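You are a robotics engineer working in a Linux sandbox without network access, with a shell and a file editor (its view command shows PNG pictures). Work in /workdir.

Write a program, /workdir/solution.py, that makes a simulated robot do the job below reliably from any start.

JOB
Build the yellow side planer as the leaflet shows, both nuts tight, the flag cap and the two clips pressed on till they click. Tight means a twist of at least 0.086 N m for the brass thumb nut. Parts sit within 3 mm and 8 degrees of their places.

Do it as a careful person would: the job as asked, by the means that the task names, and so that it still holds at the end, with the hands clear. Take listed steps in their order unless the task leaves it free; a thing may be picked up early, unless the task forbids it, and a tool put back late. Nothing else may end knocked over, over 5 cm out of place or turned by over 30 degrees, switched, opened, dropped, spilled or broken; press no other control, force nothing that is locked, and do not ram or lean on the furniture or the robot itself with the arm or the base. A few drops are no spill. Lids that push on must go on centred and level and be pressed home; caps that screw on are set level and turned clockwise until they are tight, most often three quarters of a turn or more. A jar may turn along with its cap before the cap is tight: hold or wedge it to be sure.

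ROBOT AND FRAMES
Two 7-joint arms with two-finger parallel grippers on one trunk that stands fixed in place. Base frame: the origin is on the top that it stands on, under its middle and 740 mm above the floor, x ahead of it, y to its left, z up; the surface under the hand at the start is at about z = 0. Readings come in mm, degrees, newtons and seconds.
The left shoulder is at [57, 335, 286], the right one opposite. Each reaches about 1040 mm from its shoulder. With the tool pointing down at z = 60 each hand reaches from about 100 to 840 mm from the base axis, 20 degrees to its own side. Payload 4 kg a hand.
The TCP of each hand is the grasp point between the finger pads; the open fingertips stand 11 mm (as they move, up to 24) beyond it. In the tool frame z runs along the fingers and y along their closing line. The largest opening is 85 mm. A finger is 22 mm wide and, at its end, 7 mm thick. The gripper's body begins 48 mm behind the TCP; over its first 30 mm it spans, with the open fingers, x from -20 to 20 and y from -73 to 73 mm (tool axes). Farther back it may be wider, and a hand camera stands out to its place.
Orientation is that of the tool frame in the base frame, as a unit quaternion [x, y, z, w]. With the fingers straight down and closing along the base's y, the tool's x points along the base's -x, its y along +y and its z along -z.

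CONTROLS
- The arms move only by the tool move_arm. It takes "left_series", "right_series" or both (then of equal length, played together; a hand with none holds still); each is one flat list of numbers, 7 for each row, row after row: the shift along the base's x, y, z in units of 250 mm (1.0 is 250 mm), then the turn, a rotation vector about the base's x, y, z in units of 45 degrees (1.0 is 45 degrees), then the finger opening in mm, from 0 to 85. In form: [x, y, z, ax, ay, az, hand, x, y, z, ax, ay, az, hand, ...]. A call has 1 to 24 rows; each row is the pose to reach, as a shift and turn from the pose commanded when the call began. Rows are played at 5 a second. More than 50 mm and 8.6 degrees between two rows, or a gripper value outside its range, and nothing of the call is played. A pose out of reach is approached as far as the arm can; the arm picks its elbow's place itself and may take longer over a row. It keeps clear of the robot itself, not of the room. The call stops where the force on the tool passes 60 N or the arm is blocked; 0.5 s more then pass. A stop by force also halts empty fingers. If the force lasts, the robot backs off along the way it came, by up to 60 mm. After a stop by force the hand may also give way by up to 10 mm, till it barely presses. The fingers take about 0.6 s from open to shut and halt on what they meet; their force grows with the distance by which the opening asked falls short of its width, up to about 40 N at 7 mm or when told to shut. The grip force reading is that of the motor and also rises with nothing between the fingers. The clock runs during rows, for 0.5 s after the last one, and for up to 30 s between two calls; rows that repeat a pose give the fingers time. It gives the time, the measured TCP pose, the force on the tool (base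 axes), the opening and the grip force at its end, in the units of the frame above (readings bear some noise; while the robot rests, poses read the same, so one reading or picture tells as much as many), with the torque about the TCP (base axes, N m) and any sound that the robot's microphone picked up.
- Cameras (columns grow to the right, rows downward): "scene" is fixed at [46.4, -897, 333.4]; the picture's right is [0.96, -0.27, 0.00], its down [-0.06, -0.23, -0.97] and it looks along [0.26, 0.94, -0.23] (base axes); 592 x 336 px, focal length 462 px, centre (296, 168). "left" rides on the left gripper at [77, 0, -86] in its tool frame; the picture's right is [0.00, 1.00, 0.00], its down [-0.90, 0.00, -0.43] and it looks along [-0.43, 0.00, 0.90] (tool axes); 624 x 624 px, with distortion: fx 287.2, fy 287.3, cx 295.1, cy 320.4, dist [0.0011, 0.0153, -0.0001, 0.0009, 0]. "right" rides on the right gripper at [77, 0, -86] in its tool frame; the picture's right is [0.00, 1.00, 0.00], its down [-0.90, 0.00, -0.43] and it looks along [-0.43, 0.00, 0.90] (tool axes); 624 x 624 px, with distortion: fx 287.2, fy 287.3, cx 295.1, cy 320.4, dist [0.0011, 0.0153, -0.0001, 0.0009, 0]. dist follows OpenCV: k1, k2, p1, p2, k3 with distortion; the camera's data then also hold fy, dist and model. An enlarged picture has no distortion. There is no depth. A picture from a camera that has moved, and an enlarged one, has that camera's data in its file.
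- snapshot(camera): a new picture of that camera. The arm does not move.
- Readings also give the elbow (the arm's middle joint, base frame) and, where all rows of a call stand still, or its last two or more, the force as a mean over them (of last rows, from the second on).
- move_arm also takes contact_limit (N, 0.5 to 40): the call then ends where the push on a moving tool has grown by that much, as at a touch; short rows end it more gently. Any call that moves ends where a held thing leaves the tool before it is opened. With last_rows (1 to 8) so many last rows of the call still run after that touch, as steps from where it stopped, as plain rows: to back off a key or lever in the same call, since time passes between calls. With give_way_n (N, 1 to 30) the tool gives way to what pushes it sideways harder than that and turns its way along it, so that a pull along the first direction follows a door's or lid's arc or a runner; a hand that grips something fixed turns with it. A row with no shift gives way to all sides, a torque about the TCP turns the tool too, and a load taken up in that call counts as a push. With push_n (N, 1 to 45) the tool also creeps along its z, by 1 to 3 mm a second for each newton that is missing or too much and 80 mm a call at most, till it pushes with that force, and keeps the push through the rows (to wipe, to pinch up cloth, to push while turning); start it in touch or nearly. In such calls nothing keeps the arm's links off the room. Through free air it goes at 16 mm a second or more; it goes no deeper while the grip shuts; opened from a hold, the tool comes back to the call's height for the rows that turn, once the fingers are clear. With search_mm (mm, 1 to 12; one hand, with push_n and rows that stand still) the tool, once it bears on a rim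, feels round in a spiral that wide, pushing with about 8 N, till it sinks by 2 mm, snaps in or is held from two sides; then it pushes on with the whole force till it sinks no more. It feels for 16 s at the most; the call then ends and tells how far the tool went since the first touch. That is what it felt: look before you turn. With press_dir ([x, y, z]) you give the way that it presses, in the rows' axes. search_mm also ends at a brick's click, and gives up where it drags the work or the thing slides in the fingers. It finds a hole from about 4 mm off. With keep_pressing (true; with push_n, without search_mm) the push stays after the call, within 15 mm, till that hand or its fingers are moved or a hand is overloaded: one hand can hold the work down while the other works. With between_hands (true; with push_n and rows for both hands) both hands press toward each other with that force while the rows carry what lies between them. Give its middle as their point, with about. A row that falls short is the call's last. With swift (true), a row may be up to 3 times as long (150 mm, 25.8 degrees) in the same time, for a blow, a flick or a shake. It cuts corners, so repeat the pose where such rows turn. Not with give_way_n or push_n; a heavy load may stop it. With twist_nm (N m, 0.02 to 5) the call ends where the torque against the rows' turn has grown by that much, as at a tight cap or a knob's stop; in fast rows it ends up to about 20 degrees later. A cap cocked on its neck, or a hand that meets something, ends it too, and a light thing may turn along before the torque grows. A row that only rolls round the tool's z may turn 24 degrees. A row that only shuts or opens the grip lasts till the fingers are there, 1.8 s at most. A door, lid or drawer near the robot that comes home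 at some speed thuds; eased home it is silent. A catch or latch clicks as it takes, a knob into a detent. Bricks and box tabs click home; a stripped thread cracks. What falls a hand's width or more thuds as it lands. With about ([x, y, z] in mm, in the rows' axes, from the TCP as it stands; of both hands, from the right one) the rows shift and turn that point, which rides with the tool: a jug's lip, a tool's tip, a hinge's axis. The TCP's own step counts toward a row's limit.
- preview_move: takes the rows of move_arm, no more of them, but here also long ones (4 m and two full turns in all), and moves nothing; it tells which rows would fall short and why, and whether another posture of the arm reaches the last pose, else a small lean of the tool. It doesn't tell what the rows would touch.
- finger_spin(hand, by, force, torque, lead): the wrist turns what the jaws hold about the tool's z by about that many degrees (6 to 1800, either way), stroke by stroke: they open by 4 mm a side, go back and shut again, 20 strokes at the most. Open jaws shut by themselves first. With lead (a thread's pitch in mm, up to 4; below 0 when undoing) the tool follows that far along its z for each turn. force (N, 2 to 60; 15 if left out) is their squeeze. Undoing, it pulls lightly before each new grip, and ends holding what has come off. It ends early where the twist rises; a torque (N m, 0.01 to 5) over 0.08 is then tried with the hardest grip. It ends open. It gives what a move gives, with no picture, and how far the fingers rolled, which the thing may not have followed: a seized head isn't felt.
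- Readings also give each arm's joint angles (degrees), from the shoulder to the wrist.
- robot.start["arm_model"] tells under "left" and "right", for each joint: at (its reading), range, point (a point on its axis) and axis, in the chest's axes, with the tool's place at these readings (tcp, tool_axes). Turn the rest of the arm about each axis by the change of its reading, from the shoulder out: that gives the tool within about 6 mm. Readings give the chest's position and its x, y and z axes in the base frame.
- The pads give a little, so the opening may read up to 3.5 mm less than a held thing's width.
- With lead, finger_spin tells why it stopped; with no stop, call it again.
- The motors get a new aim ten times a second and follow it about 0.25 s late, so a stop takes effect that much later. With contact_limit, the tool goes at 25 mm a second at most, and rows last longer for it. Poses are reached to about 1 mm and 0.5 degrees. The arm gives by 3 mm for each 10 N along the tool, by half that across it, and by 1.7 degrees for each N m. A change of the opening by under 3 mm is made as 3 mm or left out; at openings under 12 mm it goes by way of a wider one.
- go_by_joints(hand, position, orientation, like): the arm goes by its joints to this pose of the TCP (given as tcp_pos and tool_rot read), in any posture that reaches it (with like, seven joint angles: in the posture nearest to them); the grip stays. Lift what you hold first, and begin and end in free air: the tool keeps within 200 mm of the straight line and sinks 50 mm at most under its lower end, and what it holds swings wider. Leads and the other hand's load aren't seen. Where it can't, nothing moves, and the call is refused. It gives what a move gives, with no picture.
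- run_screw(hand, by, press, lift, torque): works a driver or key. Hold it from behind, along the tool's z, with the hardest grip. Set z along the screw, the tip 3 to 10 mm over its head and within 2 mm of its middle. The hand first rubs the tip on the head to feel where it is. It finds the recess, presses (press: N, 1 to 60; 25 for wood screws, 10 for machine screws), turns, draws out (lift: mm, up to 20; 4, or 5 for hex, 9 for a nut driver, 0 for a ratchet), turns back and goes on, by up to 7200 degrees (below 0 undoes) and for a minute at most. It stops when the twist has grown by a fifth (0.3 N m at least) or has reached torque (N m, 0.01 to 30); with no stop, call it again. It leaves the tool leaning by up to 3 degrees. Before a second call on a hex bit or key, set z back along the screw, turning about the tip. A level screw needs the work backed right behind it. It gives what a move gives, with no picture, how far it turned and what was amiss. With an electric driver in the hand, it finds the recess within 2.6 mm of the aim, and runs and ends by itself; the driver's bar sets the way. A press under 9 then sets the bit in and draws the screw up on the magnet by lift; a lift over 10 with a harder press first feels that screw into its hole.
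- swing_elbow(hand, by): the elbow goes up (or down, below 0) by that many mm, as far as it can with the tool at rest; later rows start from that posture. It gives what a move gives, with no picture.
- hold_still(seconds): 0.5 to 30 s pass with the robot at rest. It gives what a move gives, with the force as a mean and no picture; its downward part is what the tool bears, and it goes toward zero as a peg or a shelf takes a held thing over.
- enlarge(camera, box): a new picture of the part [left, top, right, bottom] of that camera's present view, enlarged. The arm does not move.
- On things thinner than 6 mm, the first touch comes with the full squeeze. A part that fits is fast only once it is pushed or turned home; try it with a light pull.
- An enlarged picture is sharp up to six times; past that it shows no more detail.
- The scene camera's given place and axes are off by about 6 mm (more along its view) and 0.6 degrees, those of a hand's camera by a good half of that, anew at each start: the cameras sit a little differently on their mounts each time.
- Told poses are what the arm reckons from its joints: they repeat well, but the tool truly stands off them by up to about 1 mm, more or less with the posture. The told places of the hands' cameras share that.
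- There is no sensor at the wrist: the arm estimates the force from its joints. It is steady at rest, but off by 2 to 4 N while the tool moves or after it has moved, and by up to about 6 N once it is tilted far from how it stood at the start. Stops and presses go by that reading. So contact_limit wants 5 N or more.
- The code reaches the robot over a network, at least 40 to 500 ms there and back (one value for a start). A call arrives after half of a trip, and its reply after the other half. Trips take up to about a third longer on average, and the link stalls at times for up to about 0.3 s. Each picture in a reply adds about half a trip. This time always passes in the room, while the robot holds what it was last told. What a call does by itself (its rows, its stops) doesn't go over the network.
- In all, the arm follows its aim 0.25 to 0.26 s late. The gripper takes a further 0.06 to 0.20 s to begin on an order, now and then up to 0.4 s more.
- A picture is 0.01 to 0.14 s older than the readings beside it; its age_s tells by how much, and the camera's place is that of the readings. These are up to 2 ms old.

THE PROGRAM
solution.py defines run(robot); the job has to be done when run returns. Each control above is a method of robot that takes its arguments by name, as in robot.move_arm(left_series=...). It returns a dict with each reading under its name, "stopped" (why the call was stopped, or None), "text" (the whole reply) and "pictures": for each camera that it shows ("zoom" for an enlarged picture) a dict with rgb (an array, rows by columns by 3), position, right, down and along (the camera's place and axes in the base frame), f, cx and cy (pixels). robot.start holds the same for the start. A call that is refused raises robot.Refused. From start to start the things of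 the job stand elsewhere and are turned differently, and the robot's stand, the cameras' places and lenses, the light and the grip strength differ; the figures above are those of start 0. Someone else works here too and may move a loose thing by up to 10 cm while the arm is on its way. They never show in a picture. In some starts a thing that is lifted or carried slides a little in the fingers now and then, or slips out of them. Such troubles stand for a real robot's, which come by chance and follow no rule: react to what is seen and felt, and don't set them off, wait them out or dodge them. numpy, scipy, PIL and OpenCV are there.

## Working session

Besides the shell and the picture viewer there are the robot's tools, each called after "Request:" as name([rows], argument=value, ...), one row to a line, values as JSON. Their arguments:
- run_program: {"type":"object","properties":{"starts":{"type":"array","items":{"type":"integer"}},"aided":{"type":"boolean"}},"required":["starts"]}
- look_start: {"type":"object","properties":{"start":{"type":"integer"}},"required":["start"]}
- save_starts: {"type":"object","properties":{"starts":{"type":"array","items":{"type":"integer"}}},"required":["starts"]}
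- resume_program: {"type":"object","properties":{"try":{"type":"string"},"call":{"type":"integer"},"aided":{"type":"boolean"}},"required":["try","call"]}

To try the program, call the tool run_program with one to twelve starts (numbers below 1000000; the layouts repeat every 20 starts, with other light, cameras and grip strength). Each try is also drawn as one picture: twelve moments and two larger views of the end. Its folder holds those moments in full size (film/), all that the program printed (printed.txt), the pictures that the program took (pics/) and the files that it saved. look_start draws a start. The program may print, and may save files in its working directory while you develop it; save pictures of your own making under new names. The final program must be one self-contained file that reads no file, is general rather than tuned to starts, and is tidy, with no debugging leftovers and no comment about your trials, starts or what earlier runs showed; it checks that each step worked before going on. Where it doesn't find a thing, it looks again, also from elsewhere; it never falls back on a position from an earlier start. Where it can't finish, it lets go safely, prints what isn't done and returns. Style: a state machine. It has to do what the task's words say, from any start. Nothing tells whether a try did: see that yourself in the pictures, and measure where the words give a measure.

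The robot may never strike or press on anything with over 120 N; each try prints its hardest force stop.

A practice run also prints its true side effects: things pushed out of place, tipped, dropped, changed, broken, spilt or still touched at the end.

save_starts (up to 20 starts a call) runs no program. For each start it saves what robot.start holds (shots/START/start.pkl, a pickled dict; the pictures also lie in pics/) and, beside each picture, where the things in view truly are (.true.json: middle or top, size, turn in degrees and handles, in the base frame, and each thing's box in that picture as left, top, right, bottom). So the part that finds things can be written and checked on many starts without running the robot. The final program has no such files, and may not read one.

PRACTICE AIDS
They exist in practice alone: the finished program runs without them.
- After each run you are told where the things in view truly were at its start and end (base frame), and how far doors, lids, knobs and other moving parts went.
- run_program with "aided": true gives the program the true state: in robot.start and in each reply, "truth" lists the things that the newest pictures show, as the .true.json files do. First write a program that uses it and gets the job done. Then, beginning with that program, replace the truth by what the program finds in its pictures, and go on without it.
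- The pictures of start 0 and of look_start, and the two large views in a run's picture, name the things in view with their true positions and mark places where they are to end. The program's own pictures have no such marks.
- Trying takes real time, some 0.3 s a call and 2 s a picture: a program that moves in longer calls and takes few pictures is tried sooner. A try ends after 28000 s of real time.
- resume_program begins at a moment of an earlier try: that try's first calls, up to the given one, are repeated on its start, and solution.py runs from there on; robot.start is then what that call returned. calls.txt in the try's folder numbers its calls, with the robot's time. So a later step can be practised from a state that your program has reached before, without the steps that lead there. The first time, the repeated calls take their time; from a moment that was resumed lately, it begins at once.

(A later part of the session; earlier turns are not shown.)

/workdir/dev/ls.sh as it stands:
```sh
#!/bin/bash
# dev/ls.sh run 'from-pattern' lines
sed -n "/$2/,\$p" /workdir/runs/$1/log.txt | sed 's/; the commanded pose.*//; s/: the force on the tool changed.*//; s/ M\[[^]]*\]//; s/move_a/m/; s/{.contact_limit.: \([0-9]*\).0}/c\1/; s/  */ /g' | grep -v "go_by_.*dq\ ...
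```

```bash
cd /workdir && grep -v "go_by_\|^\[S\|base#\|surveyed" runs/037_start132/log.txt | sed 's/; the commanded pose.*//; s/: the force on the tool changed.*//; s/ M\[[^]]*\]//; s/move_a/m/; s/  */ /g' | cut -c1-170 | head -24; dev/ls.sh 033_start136 'NO PLAN short' 14 200;  dev/ls.sh 033_start136 '== red clip' 50 200
```

```text
[CHOOSE #587 t1544]
== blue clip[ 142.5 -378. 7.8] up[-1. 0. -0.] r c10.1 lean 37/37 w42/54 g4.2 VIA [390.1 106.5 25.9] up[-1. 0. 0.] skew 7s
== RAKE right c6.7 lean 40 by [ -0. -90.] 3s
[APPROACH #587 t1544]
 #588 t1556 m2 l p[294.8 14.2 217.1] F[-1.6 -1.4 0.8] w24.4 g0.0 
 #591 t1570 m3 r p[ 146.2 -379. 80.8] F[-0.1 0.1 -1.2] w53.2 g0.1 
 confirm#592 blue clip[ 142.4 -378.2 7.9] up[-1. 0. -0.] s0.92 f0.90 v1.00 w2.24 d[ 0.1 -0.4 0.1 0. -0. 0.6]
[RAKE #592 t1570]
 #593 t1574 m11 r {'contact_limit': 8.0} p[ 145.8 -379.6 25.6] F[ 0. 0. -1.1] w53.2 g0.1 
 feel#593 free d[-0.4 -0.4 -0.2 -0. 0.3 -0.2] F[ 0. 0. -1.1]
 #594 t1578 m18 r {'contact_limit': 8.0} p[ 146.2 -469. 25.4] F[-0.1 -0.4 -1.8] w53.2 g0.0 
 feel#594 free d[ 0.1 -0.2 -0.4 0.1 0.3 -0.1] F[-0.1 -0.4 -1.8]
 #595 t1580 m4 r p[ 146.3 -468.9 81.5] F[-0.2 -0.1 -2.2] w53.2 g0.1 
 #596 t1581 m4 r p[ 146.5 -469.1 216.9] F[-0.1 -0.5 -2.4] w53.2 g0.1 
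 #599 t1598 m2 l p[285.5 149.8 395.6] F[-1.8 -1. -0.6] w85.2 g0.1 
 #604 t1617 m2 r p[ 284.5 -279.9 395.1] F[-0.4 -1.4 -0.5] w85.2 g0.0 
 id#606 blue clip[ 138.7 -449.2 7.5] up[-1. 0. -0.] s0.96 f0.86 v1.00 w2.18 0.7s
[CHOOSE #606 t1617]
== blue clip[ 138.7 -449.2 7.5] up[-1. 0. -0.] r c4.0 lean 39/53 w15/33 g0.2 0s
[APPROACH #606 t1617]
 #607 t1620 m1 r p[ 284.5 -279.9 395.1] F[-0.3 -1.5 -0.4] w33.5 g0.0 
 #609 t1637 m6 r p[ 146.9 -449.5 81.5] F[-0.6 0.1 -1.4] w33.5 g0.1 
 confirm#610 blue clip[ 139. -449.5 7.6] up[-1. 0. -0.] s0.92 f0.88 v1.00 w2.21 d[ 0.3 -0.5 0. -0. -0. 0.6]
[GRASP #610 t1637]
== NO PLAN short foam float 0s
== NO PLAN short foam float 0s
CHOOSE: the short foam float lies where no hand can take it
[RECOVER #140 t320]
[SURVEY #140 t320]
 base#145 d[ 0. 0.1 0.7 -0. -0. 0. ] s0.86/0.86 n541
 id#147 cover[404.8 105.2 33.3] up[0. 0. 1.] s0.92 f1.00 v1.00 w2.11 0.6s
 id#148 short foam[137.2 126. 16.9] up[ 0. -0.4 0.9] s0.97 f0.91 v1.00 w2.27 0.3s
 id#149 thumb nut[ 327.3 -118.2 38.8] up[-1. -0. -0.1] s0.32 f0.46 v1.00 w0.92 UNSURE 0.7s
 id#150 thumb nut[ 228.2 -120.3 34.7] up[-1. -0. -0.] s0.68 f0.36 v1.00 w1.15 UNSURE 0.8s
 id#151 tow arm[ 434.4 -147.7 47.3] up[-0. -0. 1.] s0.89 f0.74 v1.00 w1.99 2.5s
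 id#152 flag cap[154.1 155.2 19.8] up[-1. -0. -0.] s0.51 f0.32 v1.00 w0.83 UNSURE 1.8s
 id#153 tow arm[682.8 292.7 7.4] up[-1. -0. -0.1] s0.17 f0.96 v1.00 w1.11 UNSURE 1.5s
 id#154 tow arm[684.6 221.3 7.4] up[-1. -0. -0.1] s0.12 f0.92 v1.00 w1.00 UNSURE 1.5s
== red clip[ 148.3 -240.3 7.2] up[-1. 0. -0.] l c6.3 lean 19/20 w42/47 g4.0 VIA [385.3 120.9 25.9] up[-1. 0. 0.] skew 7s
[APPROACH #552 t1608]
 confirm#557 red clip[ 148.5 -239.5 7.1] up[-1. 0. -0.] s0.95 f0.71 v0.86 w2.04 d[ 0.4 0.9 -0.1 -0. -0. -0.8]
[CHOOSE #557 t1631]
== red clip[ 148.5 -239.5 7.1] up[-1. 0. -0.] l c7.0 lean 9/10 w42/54 g4.0 VIA [385.3 120.9 25.9] up[-1. 0. 0.] skew 7s
[APPROACH #557 t1631]
 confirm#559 red clip[ 147.7 -239.8 7.2] up[-1. 0. -0.] s0.94 f0.81 v0.94 w2.14 d[-0.9 -0.4 0.1 -0. -0. 0.2]
[GRASP #559 t1641]
 #561 t1646 m9 l c10 p[ 143.1 -240. 27.8] F[-2. 1.2 -0.1] w54.4 g0.1 
 feel#561 free d[ 0.1 -0.2 -0.4 0.1 0.3 -0.2] F[-2. 1.2 -0.1]
GRASP: the fingers did not shut on the red clip
[RECOVER #563 t1650]
[SURVEY #563 t1650]
 base#567 d[-0.2 0.6 0. 0. 0. 0. ] s0.95/0.95 n390
 id#573 red clip[ 145. -252.2 7.1] up[-1. 0. -0.] s0.92 f0.95 v0.98 w2.20 0.9s
 surveyed; missing {} clutter 1
[CHOOSE #573 t1684]
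== NO PLAN red clip 36s
== red clip[ 145. -252.2 7.1] up[-1. 0. -0.] l c7.9 lean 35/37 w16/21 g1.8 VIA [395.7 118.1 25.9] up[-1. 0. 0.] 1s
[APPROACH #573 t1684]
 confirm#577 red clip[ 143.9 -250.8 7.3] up[-1. 0. -0.] s0.91 f0.25 v1.00 w0.97 UNSURE d[-1.2 1.3 0.2 -0.1 -0. 0.2]
APPROACH: the red clip is not where it was seen
[RECOVER #577 t1736]
[SURVEY #577 t1736]
 base#582 d[-0.3 0.4 0.1 0. 0. 0. ] s0.92/0.92 n388
 id#587 red clip[ 145.3 -251.8 7.7] up[-1. 0. -0.] s0.93 f0.95 v0.98 w2.22 0.9s
 id#594 red clip[ 146. -252.3 7.3] up[-1. 0. -0.] s0.89 f0.90 v0.85 w2.10 1.2s
 id#607 red clip[ 145.7 -251.3 7.7] up[-1. 0.1 -0. ] s0.95 f0.86 v0.95 w2.14 1.0s
 id#614 red clip[ 145.6 -251.8 7.8] up[-1. 0. -0.] s0.95 f0.85 v0.94 w2.11 1.1s
 surveyed; missing {} clutter 1
[CHOOSE #614 t1908]
== red clip[ 145.3 -251.8 7.7] up[-1. 0. -0.] l c7.0 lean 19/20 w42/47 g4.0 VIA [374.8 118.1 25.9] up[-1. 0. 0.] skew 10s
[APPROACH #614 t1908]
 single red clip[ 145.4 -250.9 7.6] up[-1. 0. -0.] s0.94 f0.81 v0.92 w2.15 -> pair 2.0s
 confirm#621 red clip[ 144.8 -251. 7.1] up[-1. 0. -0.] s0.88 f0.92 v0.97 w2.18 d[-0.5 0.8 -0.4 0.3 0.2 -0.3]
[GRASP #621 t1940]
 #623 t1946 m9 l c10 p[ 142.7 -250. 27.9] F[-1.3 2.2 -1.3] w47.2 g0.1 
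 feel#623 free d[-0.2 0.5 -0.6 -0. 0. 0. ] F[-1.3 2.2 -1.3]
[CARRY #625 t1949]
 inhand#626 d[ 0.5 0.3 1.5 0.2 1.9 -0.1] s0.63 n235 w43.5 1.0s
[SET_ASIDE #628 t1957]
 inhand#629 d[ 0.1 0.2 0. 0.1 0.2 -0.1] s0.56 n238 w43.5 1.1s
 #631 t1961 m3 l c6 p[384.7 99.4 48.4] F[-2.5 1.5 4.3] w43.5 g35.8 
 feel#631 free d[-0. -0. 2.2 -0.3 -0.1 0.1] F[-2.5 1.5 4.3]
[CHOOSE #633 t1964]
== red clip[385.3 100. 25.9] up[-1. 0. 0.] l c3.6 lean 37/53 w15/27 g0.2 1s
[APPROACH #633 t1964]
 confirm#637 red clip[385.5 99.1 25.5] up[-1. 0. -0.] s0.91 f0.94 v1.00 w1.38 d[-5. -5.3 0.2 1.5 0.8 18.9]
[CHOOSE #637 t1974]
== red clip[385.5 99.1 25.5] up[-1. 0. -0.] l c4.0 lean 39/53 w15/33 g0.2 1s
```

```bash
cd /workdir && grep -n "short foam" runs/033_start136/log.txt | cut -c1-200 | head -12; sed -n 1,135p src/c_fit.py
```

```text
21:   id#20 short foam[137.2 126.1  16.9] up[ 0.  -0.4  0.9] s0.97 f0.96 v1.00 w2.32 0.4s
185:== short foam[137.2 126.1  16.9] up[ 0.  -0.4  0.9] r c1.2 lean 4/20 w49/61 g0.0   2s
193:   single short foam[137.  125.6  17.5] up[-0.  -0.4  0.9] s0.93 f0.67 v1.00 w1.92 -> pair 1.4s
194:   confirm#140 short foam[136.4 125.6  17.2] up[-0.  -0.4 -0.9] s0.81 f0.68 v1.00 w1.86 d[  -7.7    0.1   16.9 -165.3   15.5  -68.9]
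196:== NO PLAN short foam float 0s
197:== NO PLAN short foam float 0s
198:CHOOSE: the short foam float lies where no hand can take it
207:   id#148 short foam[137.2 126.   16.9] up[ 0.  -0.4  0.9] s0.97 f0.91 v1.00 w2.27 0.3s
223:   id#166 short foam[152.4 123.6  19.7] up[ 0.5 -0.   0.9] s0.42 f0.82 v1.00 w1.65 UNSURE 0.4s
232:   id#179 short foam[137.2 126.   17.8] up[ 0.4 -0.   0.9] s0.82 f0.90 v1.00 w2.06 0.4s
237:   id#186 short foam[137.1 127.   17.8] up[-0.  -0.4  0.9] s0.84 f0.92 v0.81 w1.85 0.6s
243:== short foam[137.2 126.   16.9] up[ 0.  -0.4  0.9] r c1.2 lean 3/20 w49/61 g0.0   2s


# ---------------------------------------------------------------- pictures, and fitting shapes to them

TONES = {       # logarithms of brightness, red over green and blue over green, against the board's wood; and their spreads
    "wood": ((-0.1, 0.01, 0.0), (0.25, 0.04, 0.05)),
    "rim": ((-0.3, -0.15, 0.1), (0.3, 0.09, 0.05)),
    "mat": ((-0.45, -0.32, 0.2), (0.3, 0.04, 0.04)),
    "teal": ((-0.7, -0.62, 0.47), (0.4, 0.1, 0.09)),
    "white": ((0.35, -0.15, 0.27), (0.2, 0.04, 0.04)),
    "grey": ((-0.35, -0.17, 0.3), (0.22, 0.05, 0.05)),
    "black": ((-1.05, -0.13, 0.27), (0.3, 0.06, 0.07)),
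    "yellow": ((-0.3, 0.01, -1.18), (0.25, 0.05, 0.18)),
    "glossy yellow": ((-0.1, 0.0, -0.83), (0.18, 0.035, 0.14)),
    "brass": ((-0.3, 0.08, -0.58), (0.45, 0.12, 0.17)),
    "orange": ((-0.42, 0.63, -0.5), (0.25, 0.08, 0.1)),
    "red": ((-0.65, 0.82, 0.2), (0.45, 0.28, 0.1)),
    "blue": ((-0.45, -0.46, 0.72), (0.45, 0.16, 0.15))}
HUES = {colour: (colour,) for colour in TONES} | {      # the tones that count for a colour
    "grey": ("grey", "black"), "black": ("grey", "black"), "yellow": ("yellow", "glossy yellow", "brass")}
USUAL_WOOD = np.array([4.9, 0.24, -0.38])
EDGE_FLOOR = 0.012      # the contrast from which a step in a picture counts as an edge
EDGE_DOUBT = 4.0        # neighbouring edge points err together, so each counts for less


class View:
    """A picture without distortion, its camera's pose, and the (shape, pose) pairs that may hide things in it."""

    def __init__(self, picture, camera, screens=(), tool=None, wood=USUAL_WOOD):
        self.picture = picture
        self.f = picture["f"]
        self.centre = np.array([picture["cx"], picture["cy"]])
        self.size = np.array(picture["rgb"].shape[1::-1])
        self.camera = camera
        self.screens = list(screens)
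        self.tool = tool
        self.wood = wood

    def shrunk(self, scale):
        size = np.round(self.size * min(scale, 1.0)).astype(int)
        cx, cy = (self.centre + 0.5) * size / self.size - 0.5
        rgb = cv2.resize(self.picture["rgb"], size, interpolation=cv2.INTER_AREA)
        return View(dict(rgb=rgb, f=self.f * size[0] / self.size[0], cx=cx, cy=cy), self.camera, self.screens, self.tool, self.wood)

    def within(self, frame):
        """The same view in another frame."""
        back = inv(frame)
        return View(self.picture, back @ self.camera, [(shape, back @ T) for shape, T in self.screens], back @ self.tool, self.wood)

    def smooth(self):
        return cv2.GaussianBlur(self.picture["rgb"].astype(np.float32), (0, 0), 0.9)

    def tones(self):
        logs = np.log(self.smooth + 4)
        return np.dstack([logs.mean(axis=2), logs[..., 0] - logs[..., 1], logs[..., 2] - logs[..., 1]])

    def colours(self):
        """For each colour, how likely each pixel is to be of it."""
        odds = {}
        for colour, (mean, spread) in TONES.items():
            away = np.square((self.tones - np.float32(self.wood + mean)) / np.float32(spread)) @ np.ones(3, np.float32)
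            odds[colour] = (1 + away / 8) ** -5.5 / float(np.prod(spread))
        total = sum(odds.values())
        return {colour: odds[colour] / total for colour in TONES}

    def likeness(self, colour):
        return sum(self.colours[tone] for tone in HUES[colour])

    @property
    def eye(self):
        return self.camera[:3, 3]

    def project(self, points):
        local = (np.asarray(points, float) - self.eye) @ self.camera[:3, :3]
        depth = np.maximum(local[..., 2], 1.0)
        return self.centre + self.f * local[..., :2] / depth[..., None], depth

    def at_height(self, pixels, z):
        flat = (np.asarray(pixels, float) - self.centre) / self.f
        rays = np.concatenate([flat, np.ones_like(flat[..., :1])], axis=-1) @ self.camera[:3, :3].T
        return self.eye + rays * ((z - self.eye[2]) / np.minimum(rays[..., 2], -1e-3))[..., None]

    def pixel_size(self, point):
        return float(self.project(point)[1] / self.f)

    def sees(self, points):
        pixels = self.project(points)[0]
        seen = np.all((pixels >= 2) & (pixels <= self.size - 3), axis=1)
        for shape, T in self.screens:
            seen &= ~shape.hides(T, self.eye, points, 0.5)
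        return seen

    def outlines(self, shape, T):
        """For each solid: its outline's corners in the shape's frame, their pixels, and the rounding in pixels."""
        for solid in shape.solids:
            pixels, depth = self.project(apply(T, solid.corners))
            order = cv2.convexHull(pixels.astype(np.float32), returnPoints=False)[:, 0]
            yield solid, solid.corners[order], pixels[order], solid.rounding * self.f / depth.mean()

    def mask(self, shape, T, grown=0.0):
        image = np.zeros(self.size[::-1], np.uint8)
        for _, corners, pixels, rounding in self.outlines(shape, T):
            polygon = np.round(np.clip(pixels, -2e4, 2e4) * 8).astype(np.int32)
            cv2.fillConvexPoly(image, polygon, 1, shift=3)
            width = int(min(2 * (rounding + grown / self.pixel_size(apply(T, corners.mean(axis=0)))), 200))
            if width > 1:
                cv2.polylines(image, [polygon], True, 1, width, shift=3)
        return image.astype(bool)


def outward(pixels):
    """Outward normals of the sides of a convex polygon, and the sides' lengths."""
    sides = np.roll(pixels, -1, axis=0) - pixels
    normals = unit(sides[:, ::-1] * (1, -1))
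    if np.sum(normals * (pixels - pixels.mean(axis=0))) < 0:
        normals = -normals
    return normals, np.linalg.norm(sides, axis=1)


def edge_points(shape, T, view, spacing=5.0):
    """Where the shape's edges ought to show: points (shape's frame), picture normals, and which are outline."""
    outlines = [(s, c, p, r) + outward(p) for s, c, p, r in view.outlines(shape, T)]
    points, normals = [np.zeros((0, 3))], [np.zeros((0, 2))]
    for solid, corners, pixels, rounding, side_normals, lengths in outlines:
        if not solid.outlined:
            continue
        ends = np.cumsum(lengths)
        along = np.arange(spacing / 2, ends[-1], max(spacing, ends[-1] / 400))
        side = np.searchsorted(ends, along)
        share = (1 - (ends[side] - along) / np.maximum(lengths[side], 1e-9))[:, None]
        local = corners[side] * (1 - share) + corners[(side + 1) % len(corners)] * share
        normal = side_normals[side]
```

```bash
cd /workdir && wc -l src/*.py && cat src/a_geom.py src/c_fit.py
```

```text
   207 src/a_geom.py
   140 src/b_parts.py
   247 src/c_fit.py
   240 src/d_arm.py
   188 src/e_kinds.py
   177 src/f_world.py
   402 src/g_plan.py
   191 src/h_see.py
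   327 src/i_eyes.py
   429 src/j_job.py
  2548 total
import collections
import contextlib
import enum
import functools
import heapq
import itertools
from dataclasses import dataclass

import cv2
import numpy as np
from scipy.spatial import ConvexHull, QhullError
from scipy.spatial.distance import cdist
from scipy.spatial.transform import Rotation

EX, EY, EZ = np.eye(3)


# ---------------------------------------------------------------- poses (4 x 4, mm and degrees)

def unit(v):
    v = np.asarray(v, float)
    return v / np.maximum(np.linalg.norm(v, axis=-1, keepdims=True), 1e-12)


def pose(rot=None, at=(0, 0, 0)):
    T = np.eye(4)
    if rot is not None:
        T[:3, :3] = rot
    T[:3, 3] = at
    return T


def shift(x=0.0, y=0.0, z=0.0):
    return pose(at=(x, y, z))


def raised(T, by):
    return shift(z=by) @ T


def rotation(vector):
    return cv2.Rodrigues(np.radians(np.asarray(vector, float)))[0]


def rotation_vector(rot):
    skew = np.array([rot[2, 1] - rot[1, 2], rot[0, 2] - rot[2, 0], rot[1, 0] - rot[0, 1]]) / 2
    cosine = (rot[0, 0] + rot[1, 1] + rot[2, 2] - 1) / 2
    if cosine < -0.9:
        return np.degrees(Rotation.from_matrix(rot[:3, :3]).as_rotvec())
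    return np.degrees(skew / np.sinc(np.arctan2(np.sqrt(skew @ skew), cosine) / np.pi))


def turn(axis, degrees):
    return pose(rotation(unit(axis) * degrees))


def inv(T):
    return pose(T[:3, :3].T, -T[:3, :3].T @ T[:3, 3])


def apply(T, points):
    return np.asarray(points, float) @ T[:3, :3].T + T[:3, 3]


def nudged(T, step):
    """T shifted by step[:3] and turned about its own origin by step[3:], in the parent's axes."""
    return pose(rotation(step[3:]) @ T[:3, :3], T[:3, 3] + step[:3])


def step_between(A, B):
    """The step for which nudged(A, step) is B."""
    return np.r_[B[:3, 3] - A[:3, 3], rotation_vector(B[:3, :3] @ A[:3, :3].T)]


def angle_between(a, b):
    return float(np.degrees(np.arccos(np.clip(unit(a) @ unit(b), -1, 1))))


def swing(a, b):
    """The smallest rotation that takes direction a to direction b."""
    axis = np.cross(unit(a), unit(b))
    if np.linalg.norm(axis) < 1e-8:
        axis = np.cross(a, EX if abs(unit(a)[0]) < 0.9 else EY)
    return rotation(unit(axis) * angle_between(a, b))


def yaw_of(T):
    return float(np.degrees(np.arctan2(T[1, 0] - T[0, 1], T[0, 0] + T[1, 1])))


def levelled(T):
    return pose(rotation(EZ * yaw_of(T)), T[:3, 3])


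# ---------------------------------------------------------------- shapes

class Solid:
    """The convex hull of some corners, grown by a rounding radius."""

    def __init__(self, corners, rounding=0.0, outlined=True):
        self.corners = np.asarray(corners, float)
        self.rounding = rounding
        self.outlined = outlined
        self.planes = np.unique(np.round(ConvexHull(self.corners).equations, 4), axis=0)
        self.planes[:, 3] -= rounding

    def gap(self, points):
        return (points @ self.planes[:, :3].T + self.planes[:, 3]).max(axis=1)

    def hides(self, eye, points, grown=0.0):
        """Which points lie behind or inside the solid, seen from the eye."""
        start = self.planes[:, :3] @ eye + self.planes[:, 3] - grown
        slope = (points - eye) @ self.planes[:, :3].T
        slope = np.where(np.abs(slope) < 1e-9, 1e-9, slope)
        cut = -start / slope
        enter = np.where(slope < 0, cut, 0.0).max(axis=1)
        leave = np.where(slope > 0, cut, 1.0).min(axis=1)
        return enter < np.minimum(leave, 1.0)

    def skin(self, spacing):
        """Points spread over the surface."""
        hull = ConvexHull(self.corners)
        points = []
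        for (a, b, c), plane in zip(self.corners[hull.simplices], hull.equations):
            n = int(max(np.linalg.norm(b - a), np.linalg.norm(c - a), np.linalg.norm(c - b)) / spacing * 1.5) + 1
            i, j = np.triu_indices(n + 1)
            points.append(a + np.outer(i / n, b - a) + np.outer(1 - j / n, c - a) + plane[:3] * self.rounding)
        points = np.vstack(points)
        return points[np.unique(np.round(points / spacing), axis=0, return_index=True)[1]]


def box(xs, ys, zs, rounding=0.0, outlined=True):
    spans = [(min(s) + rounding, max(s) - rounding) for s in (xs, ys, zs)]
    return Solid(list(itertools.product(*spans)), rounding, outlined)


def ring(x, y, z, radius, count=36):
    a = np.arange(count) * 2 * np.pi / count
    return np.c_[x + radius * np.cos(a), y + radius * np.sin(a), np.full(count, float(z))]


def lathe(profile, x=0.0, y=0.0, count=36, outlined=True):
    """A turned solid from (radius, z) pairs."""
    return Solid(np.vstack([ring(x, y, z, r, count) for r, z in profile]), outlined=outlined)


def mark(corners, facing=EZ, spacing=2.0, closed=True, trim=0.0):
    """A line on a face: rows of point, direction and the face's normal."""
    corners = np.asarray(corners, float)
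    rows = []
    for a, b in zip(corners, np.roll(corners, -1, axis=0) if closed else corners[1:]):
        length = np.linalg.norm(b - a) - 2 * trim
        n = max(1, round(length / spacing))
        for s in trim + (np.arange(n) + 0.5) * length / n:
            rows.append(np.r_[a + unit(b - a) * s, unit(b - a), facing])
    return np.array(rows)


def round_mark(x, y, z, radius, facing=EZ, count=24):
    points = ring(x, y, z, radius, count)
    return np.c_[points, np.cross(EZ, unit(points - (x, y, z))), np.tile(facing, (count, 1))]


class Shape:
    """A rigid thing: convex solids, and lines on them that show in a picture."""

    def __init__(self, solids, marks=()):
        self.solids = list(solids)
        self.marks = np.vstack(marks) if len(marks) else np.zeros((0, 9))
        self._skins = {}

    def skin(self, spacing=2.5):
        if spacing not in self._skins:
            self._skins[spacing] = np.vstack([s.skin(spacing) for s in self.solids])
        return self._skins[spacing]

    def middle(self):
        return (self.skin().min(axis=0) + self.skin().max(axis=0)) / 2

    def top(self):
        return float(self.skin()[:, 2].max())

    def size(self):
        return float(np.ptp(self.skin(), axis=0).max())

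    def gap(self, points):
        return np.min([s.gap(points) for s in self.solids], axis=0)

    def hides(self, T, eye, points, grown=0.0):
        back = inv(T)
        eye, points = apply(back, eye), apply(back, points)
        hidden = np.zeros(len(points), bool)
        for solid in self.solids:
            hidden |= solid.hides(eye, points, grown)
        return hidden

    def squashed(self, across, width):
        """The shape as it looks when it is pinched to that width along a direction."""
        scale = np.eye(3) - np.outer(across, across) * (1 - width / np.ptp(self.skin() @ across))
        return Shape([Solid(s.corners @ scale, s.rounding, s.outlined) for s in self.solids],
                     [np.c_[self.marks[:, :3] @ scale, self.marks[:, 3:]]])

    def lowest(self, T):
        return min(apply(T, s.corners)[:, 2].min() - s.rounding for s in self.solids)


# ---------------------------------------------------------------- pictures, and fitting shapes to them

TONES = {       # logarithms of brightness, red over green and blue over green, against the board's wood; and their spreads
    "wood": ((-0.1, 0.01, 0.0), (0.25, 0.04, 0.05)),
    "rim": ((-0.3, -0.15, 0.1), (0.3, 0.09, 0.05)),
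    "mat": ((-0.45, -0.32, 0.2), (0.3, 0.04, 0.04)),
    "teal": ((-0.7, -0.62, 0.47), (0.4, 0.1, 0.09)),
    "white": ((0.35, -0.15, 0.27), (0.2, 0.04, 0.04)),
    "grey": ((-0.35, -0.17, 0.3), (0.22, 0.05, 0.05)),
    "black": ((-1.05, -0.13, 0.27), (0.3, 0.06, 0.07)),
    "yellow": ((-0.3, 0.01, -1.18), (0.25, 0.05, 0.18)),
    "glossy yellow": ((-0.1, 0.0, -0.83), (0.18, 0.035, 0.14)),
    "brass": ((-0.3, 0.08, -0.58), (0.45, 0.12, 0.17)),
    "orange": ((-0.42, 0.63, -0.5), (0.25, 0.08, 0.1)),
    "red": ((-0.65, 0.82, 0.2), (0.45, 0.28, 0.1)),
    "blue": ((-0.45, -0.46, 0.72), (0.45, 0.16, 0.15))}
HUES = {colour: (colour,) for colour in TONES} | {      # the tones that count for a colour
    "grey": ("grey", "black"), "black": ("grey", "black"), "yellow": ("yellow", "glossy yellow", "brass")}
USUAL_WOOD = np.array([4.9, 0.24, -0.38])
EDGE_FLOOR = 0.012      # the contrast from which a step in a picture counts as an edge
EDGE_DOUBT = 4.0        # neighbouring edge points err together, so each counts for less


class View:
    """A picture without distortion, its camera's pose, and the (shape, pose) pairs that may hide things in it."""

    def __init__(self, picture, camera, screens=(), tool=None, wood=USUAL_WOOD):
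        self.picture = picture
        self.f = picture["f"]
        self.centre = np.array([picture["cx"], picture["cy"]])
        self.size = np.array(picture["rgb"].shape[1::-1])
        self.camera = camera
        self.screens = list(screens)
        self.tool = tool
        self.wood = wood

    def shrunk(self, scale):
        size = np.round(self.size * min(scale, 1.0)).astype(int)
        cx, cy = (self.centre + 0.5) * size / self.size - 0.5
        rgb = cv2.resize(self.picture["rgb"], size, interpolation=cv2.INTER_AREA)
        return View(dict(rgb=rgb, f=self.f * size[0] / self.size[0], cx=cx, cy=cy), self.camera, self.screens, self.tool, self.wood)

    def within(self, frame):
        """The same view in another frame."""
        back = inv(frame)
        return View(self.picture, back @ self.camera, [(shape, back @ T) for shape, T in self.screens], back @ self.tool, self.wood)

    def smooth(self):
        return cv2.GaussianBlur(self.picture["rgb"].astype(np.float32), (0, 0), 0.9)

    def tones(self):
        logs = np.log(self.smooth + 4)
        return np.dstack([logs.mean(axis=2), logs[..., 0] - logs[..., 1], logs[..., 2] - logs[..., 1]])

    def colours(self):
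        """For each colour, how likely each pixel is to be of it."""
        odds = {}
        for colour, (mean, spread) in TONES.items():
            away = np.square((self.tones - np.float32(self.wood + mean)) / np.float32(spread)) @ np.ones(3, np.float32)
            odds[colour] = (1 + away / 8) ** -5.5 / float(np.prod(spread))
        total = sum(odds.values())
        return {colour: odds[colour] / total for colour in TONES}

    def likeness(self, colour):
        return sum(self.colours[tone] for tone in HUES[colour])

    @property
    def eye(self):
        return self.camera[:3, 3]

    def project(self, points):
        local = (np.asarray(points, float) - self.eye) @ self.camera[:3, :3]
        depth = np.maximum(local[..., 2], 1.0)
        return self.centre + self.f * local[..., :2] / depth[..., None], depth

    def at_height(self, pixels, z):
        flat = (np.asarray(pixels, float) - self.centre) / self.f
        rays = np.concatenate([flat, np.ones_like(flat[..., :1])], axis=-1) @ self.camera[:3, :3].T
        return self.eye + rays * ((z - self.eye[2]) / np.minimum(rays[..., 2], -1e-3))[..., None]

    def pixel_size(self, point):
        return float(self.project(point)[1] / self.f)

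    def sees(self, points):
        pixels = self.project(points)[0]
        seen = np.all((pixels >= 2) & (pixels <= self.size - 3), axis=1)
        for shape, T in self.screens:
            seen &= ~shape.hides(T, self.eye, points, 0.5)
        return seen

    def outlines(self, shape, T):
        """For each solid: its outline's corners in the shape's frame, their pixels, and the rounding in pixels."""
        for solid in shape.solids:
            pixels, depth = self.project(apply(T, solid.corners))
            order = cv2.convexHull(pixels.astype(np.float32), returnPoints=False)[:, 0]
            yield solid, solid.corners[order], pixels[order], solid.rounding * self.f / depth.mean()

    def mask(self, shape, T, grown=0.0):
        image = np.zeros(self.size[::-1], np.uint8)
        for _, corners, pixels, rounding in self.outlines(shape, T):
            polygon = np.round(np.clip(pixels, -2e4, 2e4) * 8).astype(np.int32)
            cv2.fillConvexPoly(image, polygon, 1, shift=3)
            width = int(min(2 * (rounding + grown / self.pixel_size(apply(T, corners.mean(axis=0)))), 200))
            if width > 1:
                cv2.polylines(image, [polygon], True, 1, width, shift=3)
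        return image.astype(bool)


def outward(pixels):
    """Outward normals of the sides of a convex polygon, and the sides' lengths."""
    sides = np.roll(pixels, -1, axis=0) - pixels
    normals = unit(sides[:, ::-1] * (1, -1))
    if np.sum(normals * (pixels - pixels.mean(axis=0))) < 0:
        normals = -normals
    return normals, np.linalg.norm(sides, axis=1)


def edge_points(shape, T, view, spacing=5.0):
    """Where the shape's edges ought to show: points (shape's frame), picture normals, and which are outline."""
    outlines = [(s, c, p, r) + outward(p) for s, c, p, r in view.outlines(shape, T)]
    points, normals = [np.zeros((0, 3))], [np.zeros((0, 2))]
    for solid, corners, pixels, rounding, side_normals, lengths in outlines:
        if not solid.outlined:
            continue
        ends = np.cumsum(lengths)
        along = np.arange(spacing / 2, ends[-1], max(spacing, ends[-1] / 400))
        side = np.searchsorted(ends, along)
        share = (1 - (ends[side] - along) / np.maximum(lengths[side], 1e-9))[:, None]
        local = corners[side] * (1 - share) + corners[(side + 1) % len(corners)] * share
        normal = side_normals[side]
        world = apply(T, local)
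        lines = view.project(world)[0] - view.centre
        across = unit(np.c_[normal, -np.sum(normal * lines, axis=1) / view.f]) @ view.camera[:3, :3].T
        local = local + solid.rounding * across @ T[:3, :3]
        at = view.project(apply(T, local))[0]
        free = np.ones(len(at), bool)
        for other, _, polygon, grown, other_normals, _ in outlines:
            if other is not solid:
                free &= (at @ other_normals.T - np.sum(polygon * other_normals, axis=1)).max(axis=1) > grown + 1.5
        points.append(local[free])
        normals.append(normal[free])
    count = sum(map(len, points))
    if len(shape.marks):
        world = apply(T, shape.marks[:, :3])
        facing = np.sum(unit(view.eye - world) * (shape.marks[:, 6:] @ T[:3, :3].T), axis=1) > 0.2
        facing &= ~shape.hides(T, view.eye, world + shape.marks[:, 6:] @ T[:3, :3].T * 0.3)
        shown = shape.marks[facing]
        direction = view.project(apply(T, shown[:, :3] + 0.1 * shown[:, 3:6]))[0] - view.project(world[facing])[0]
        points.append(shown[:, :3])
        normals.append(unit(direction[:, ::-1] * (1, -1)))
    points, normals = np.vstack(points), np.vstack(normals)
    outline = np.arange(len(points)) < count
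    seen = view.sees(apply(T, points)) if len(points) else np.zeros(0, bool)
    return points[seen], normals[seen], outline[seen]


def sample(image, pixels):
    pixels = pixels.astype(np.float32)
    return cv2.remap(image, pixels[..., 0], pixels[..., 1], cv2.INTER_LINEAR, borderMode=cv2.BORDER_REPLICATE)


class Edges:
    """The strongest steps in a picture across each expected edge point."""

    KEPT = 4

    def __init__(self, shape, T, view, reach, colour=None):
        self.view = view
        self.points, self.normals, self.outline = edge_points(shape, T, view)
        self.found = self.strength = np.zeros((0, self.KEPT))
        if not len(self.points):
            return
        pixels, depth = view.project(apply(T, self.points))
        half = int(np.clip(reach * view.f / np.median(depth), 3, 70)) + 3
        steps = np.arange(-half, half + 1)
        line = pixels[:, None] + self.normals[:, None] * steps[:, None]
        aside = self.normals[:, None, ::-1] * (1.5, -1.5)
        profile = sum(sample(view.smooth, line + k * aside) for k in (-1, 0, 1)) / 3
        change = (profile[:, 2:] - profile[:, :-2]) / 2
        height = np.linalg.norm(change, axis=2)
        contrast = np.linalg.norm(change / (profile[:, 1:-1] + 25), axis=2)
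        middle, before, after = height[:, 1:-1], height[:, :-2], height[:, 2:]
        strength = np.where((middle >= before) & (middle > after), contrast[:, 1:-1], 0.0)
        if colour:
            likeness = view.likeness(colour)
            inner = sample(likeness, line[:, 2:-2] - 3 * self.normals[:, None])
            outer = sample(likeness, line[:, 2:-2] + 3 * self.normals[:, None])
            strength *= np.where(self.outline[:, None], 0.3 + 1.2 * np.clip(inner - outer, -0.15, 1), 1.0)
        fine = 0.5 * (before - after) / np.minimum(before - 2 * middle + after, -1e-6)
        best = np.argsort(-strength, axis=1)[:, :self.KEPT]
        offsets = np.take_along_axis(steps[2:-2] + np.clip(fine, -0.5, 0.5), best, axis=1)
        self.found = np.sum(pixels * self.normals, axis=1)[:, None] + offsets
        self.strength = np.take_along_axis(strength, best, axis=1)

    def misses(self, T):
        """Distance (mm) from each expected point to each step, and its change with a nudge of T."""
        world = apply(T, self.points)
        pixels, depth = self.view.project(world)
        lines = (pixels - self.view.centre) / self.view.f
        across = np.c_[self.normals, -np.sum(self.normals * lines, axis=1)] @ self.view.camera[:3, :3].T
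        slope = np.c_[across, np.radians(np.cross(world - T[:3, 3], across))]
        return (self.found - np.sum(pixels * self.normals, axis=1)[:, None]) * (depth / self.view.f)[:, None], slope

    def pulls(self, T, spread):
        """The likeliest step for each point: its miss, its weight and the slope."""
        miss, slope = self.misses(T)
        strongest = self.strength.max(axis=1, keepdims=True) + 1e-9
        belief = self.strength ** 2 / (self.strength ** 2 + EDGE_FLOOR ** 2) * (0.15 + 0.85 * self.strength / strongest)
        belief = belief * np.exp(-0.5 * (miss / spread) ** 2)
        best = belief.argmax(axis=1)[:, None]
        return np.take_along_axis(miss, best, axis=1)[:, 0], np.take_along_axis(belief, best, axis=1)[:, 0], slope


@dataclass
class Fit:
    pose: np.ndarray
    support: float        # the share of expected edge points that the pictures bear out
    count: int            # how many edge points were in view


def fit_shape(shape, expected, views, sigma, reach=2.0, colour=None):
    """Moves a shape until its edges lie on those of the views, which it looks for within `reach` mm.

    sigma tells how far (mm, degrees; the views' axes) it may be from the expected pose.
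    """
    def pulls(spread):
        return [np.concatenate(column) for column in zip(*(found.pulls(T, spread) for found in edges))]

    T, stiffness = expected, np.diag(1 / np.square(np.asarray(sigma, float)))
    finest = max(0.15, 0.7 * views[0].pixel_size(T[:3, 3]))
    for k in range(max(0, int(np.log(reach / finest) / 0.51)) + 3):
        spread = max(finest, reach * 0.6 ** k)
        edges = [found for found in (Edges(shape, T, view, 2 * spread, colour) for view in views) if len(found.points)]
        if not edges:
            return Fit(T, 0.0, 0)
        for _ in range(4):
            miss, weight, slope = pulls(spread)
            scaled = slope.T * (weight / (EDGE_DOUBT * spread) ** 2)
            T = nudged(T, np.linalg.solve(scaled @ slope + stiffness,
                                          scaled @ miss + stiffness @ step_between(T, expected)))
    weight = pulls(2 * finest)[1]
    return Fit(T, float(weight.mean()), len(weight))
```

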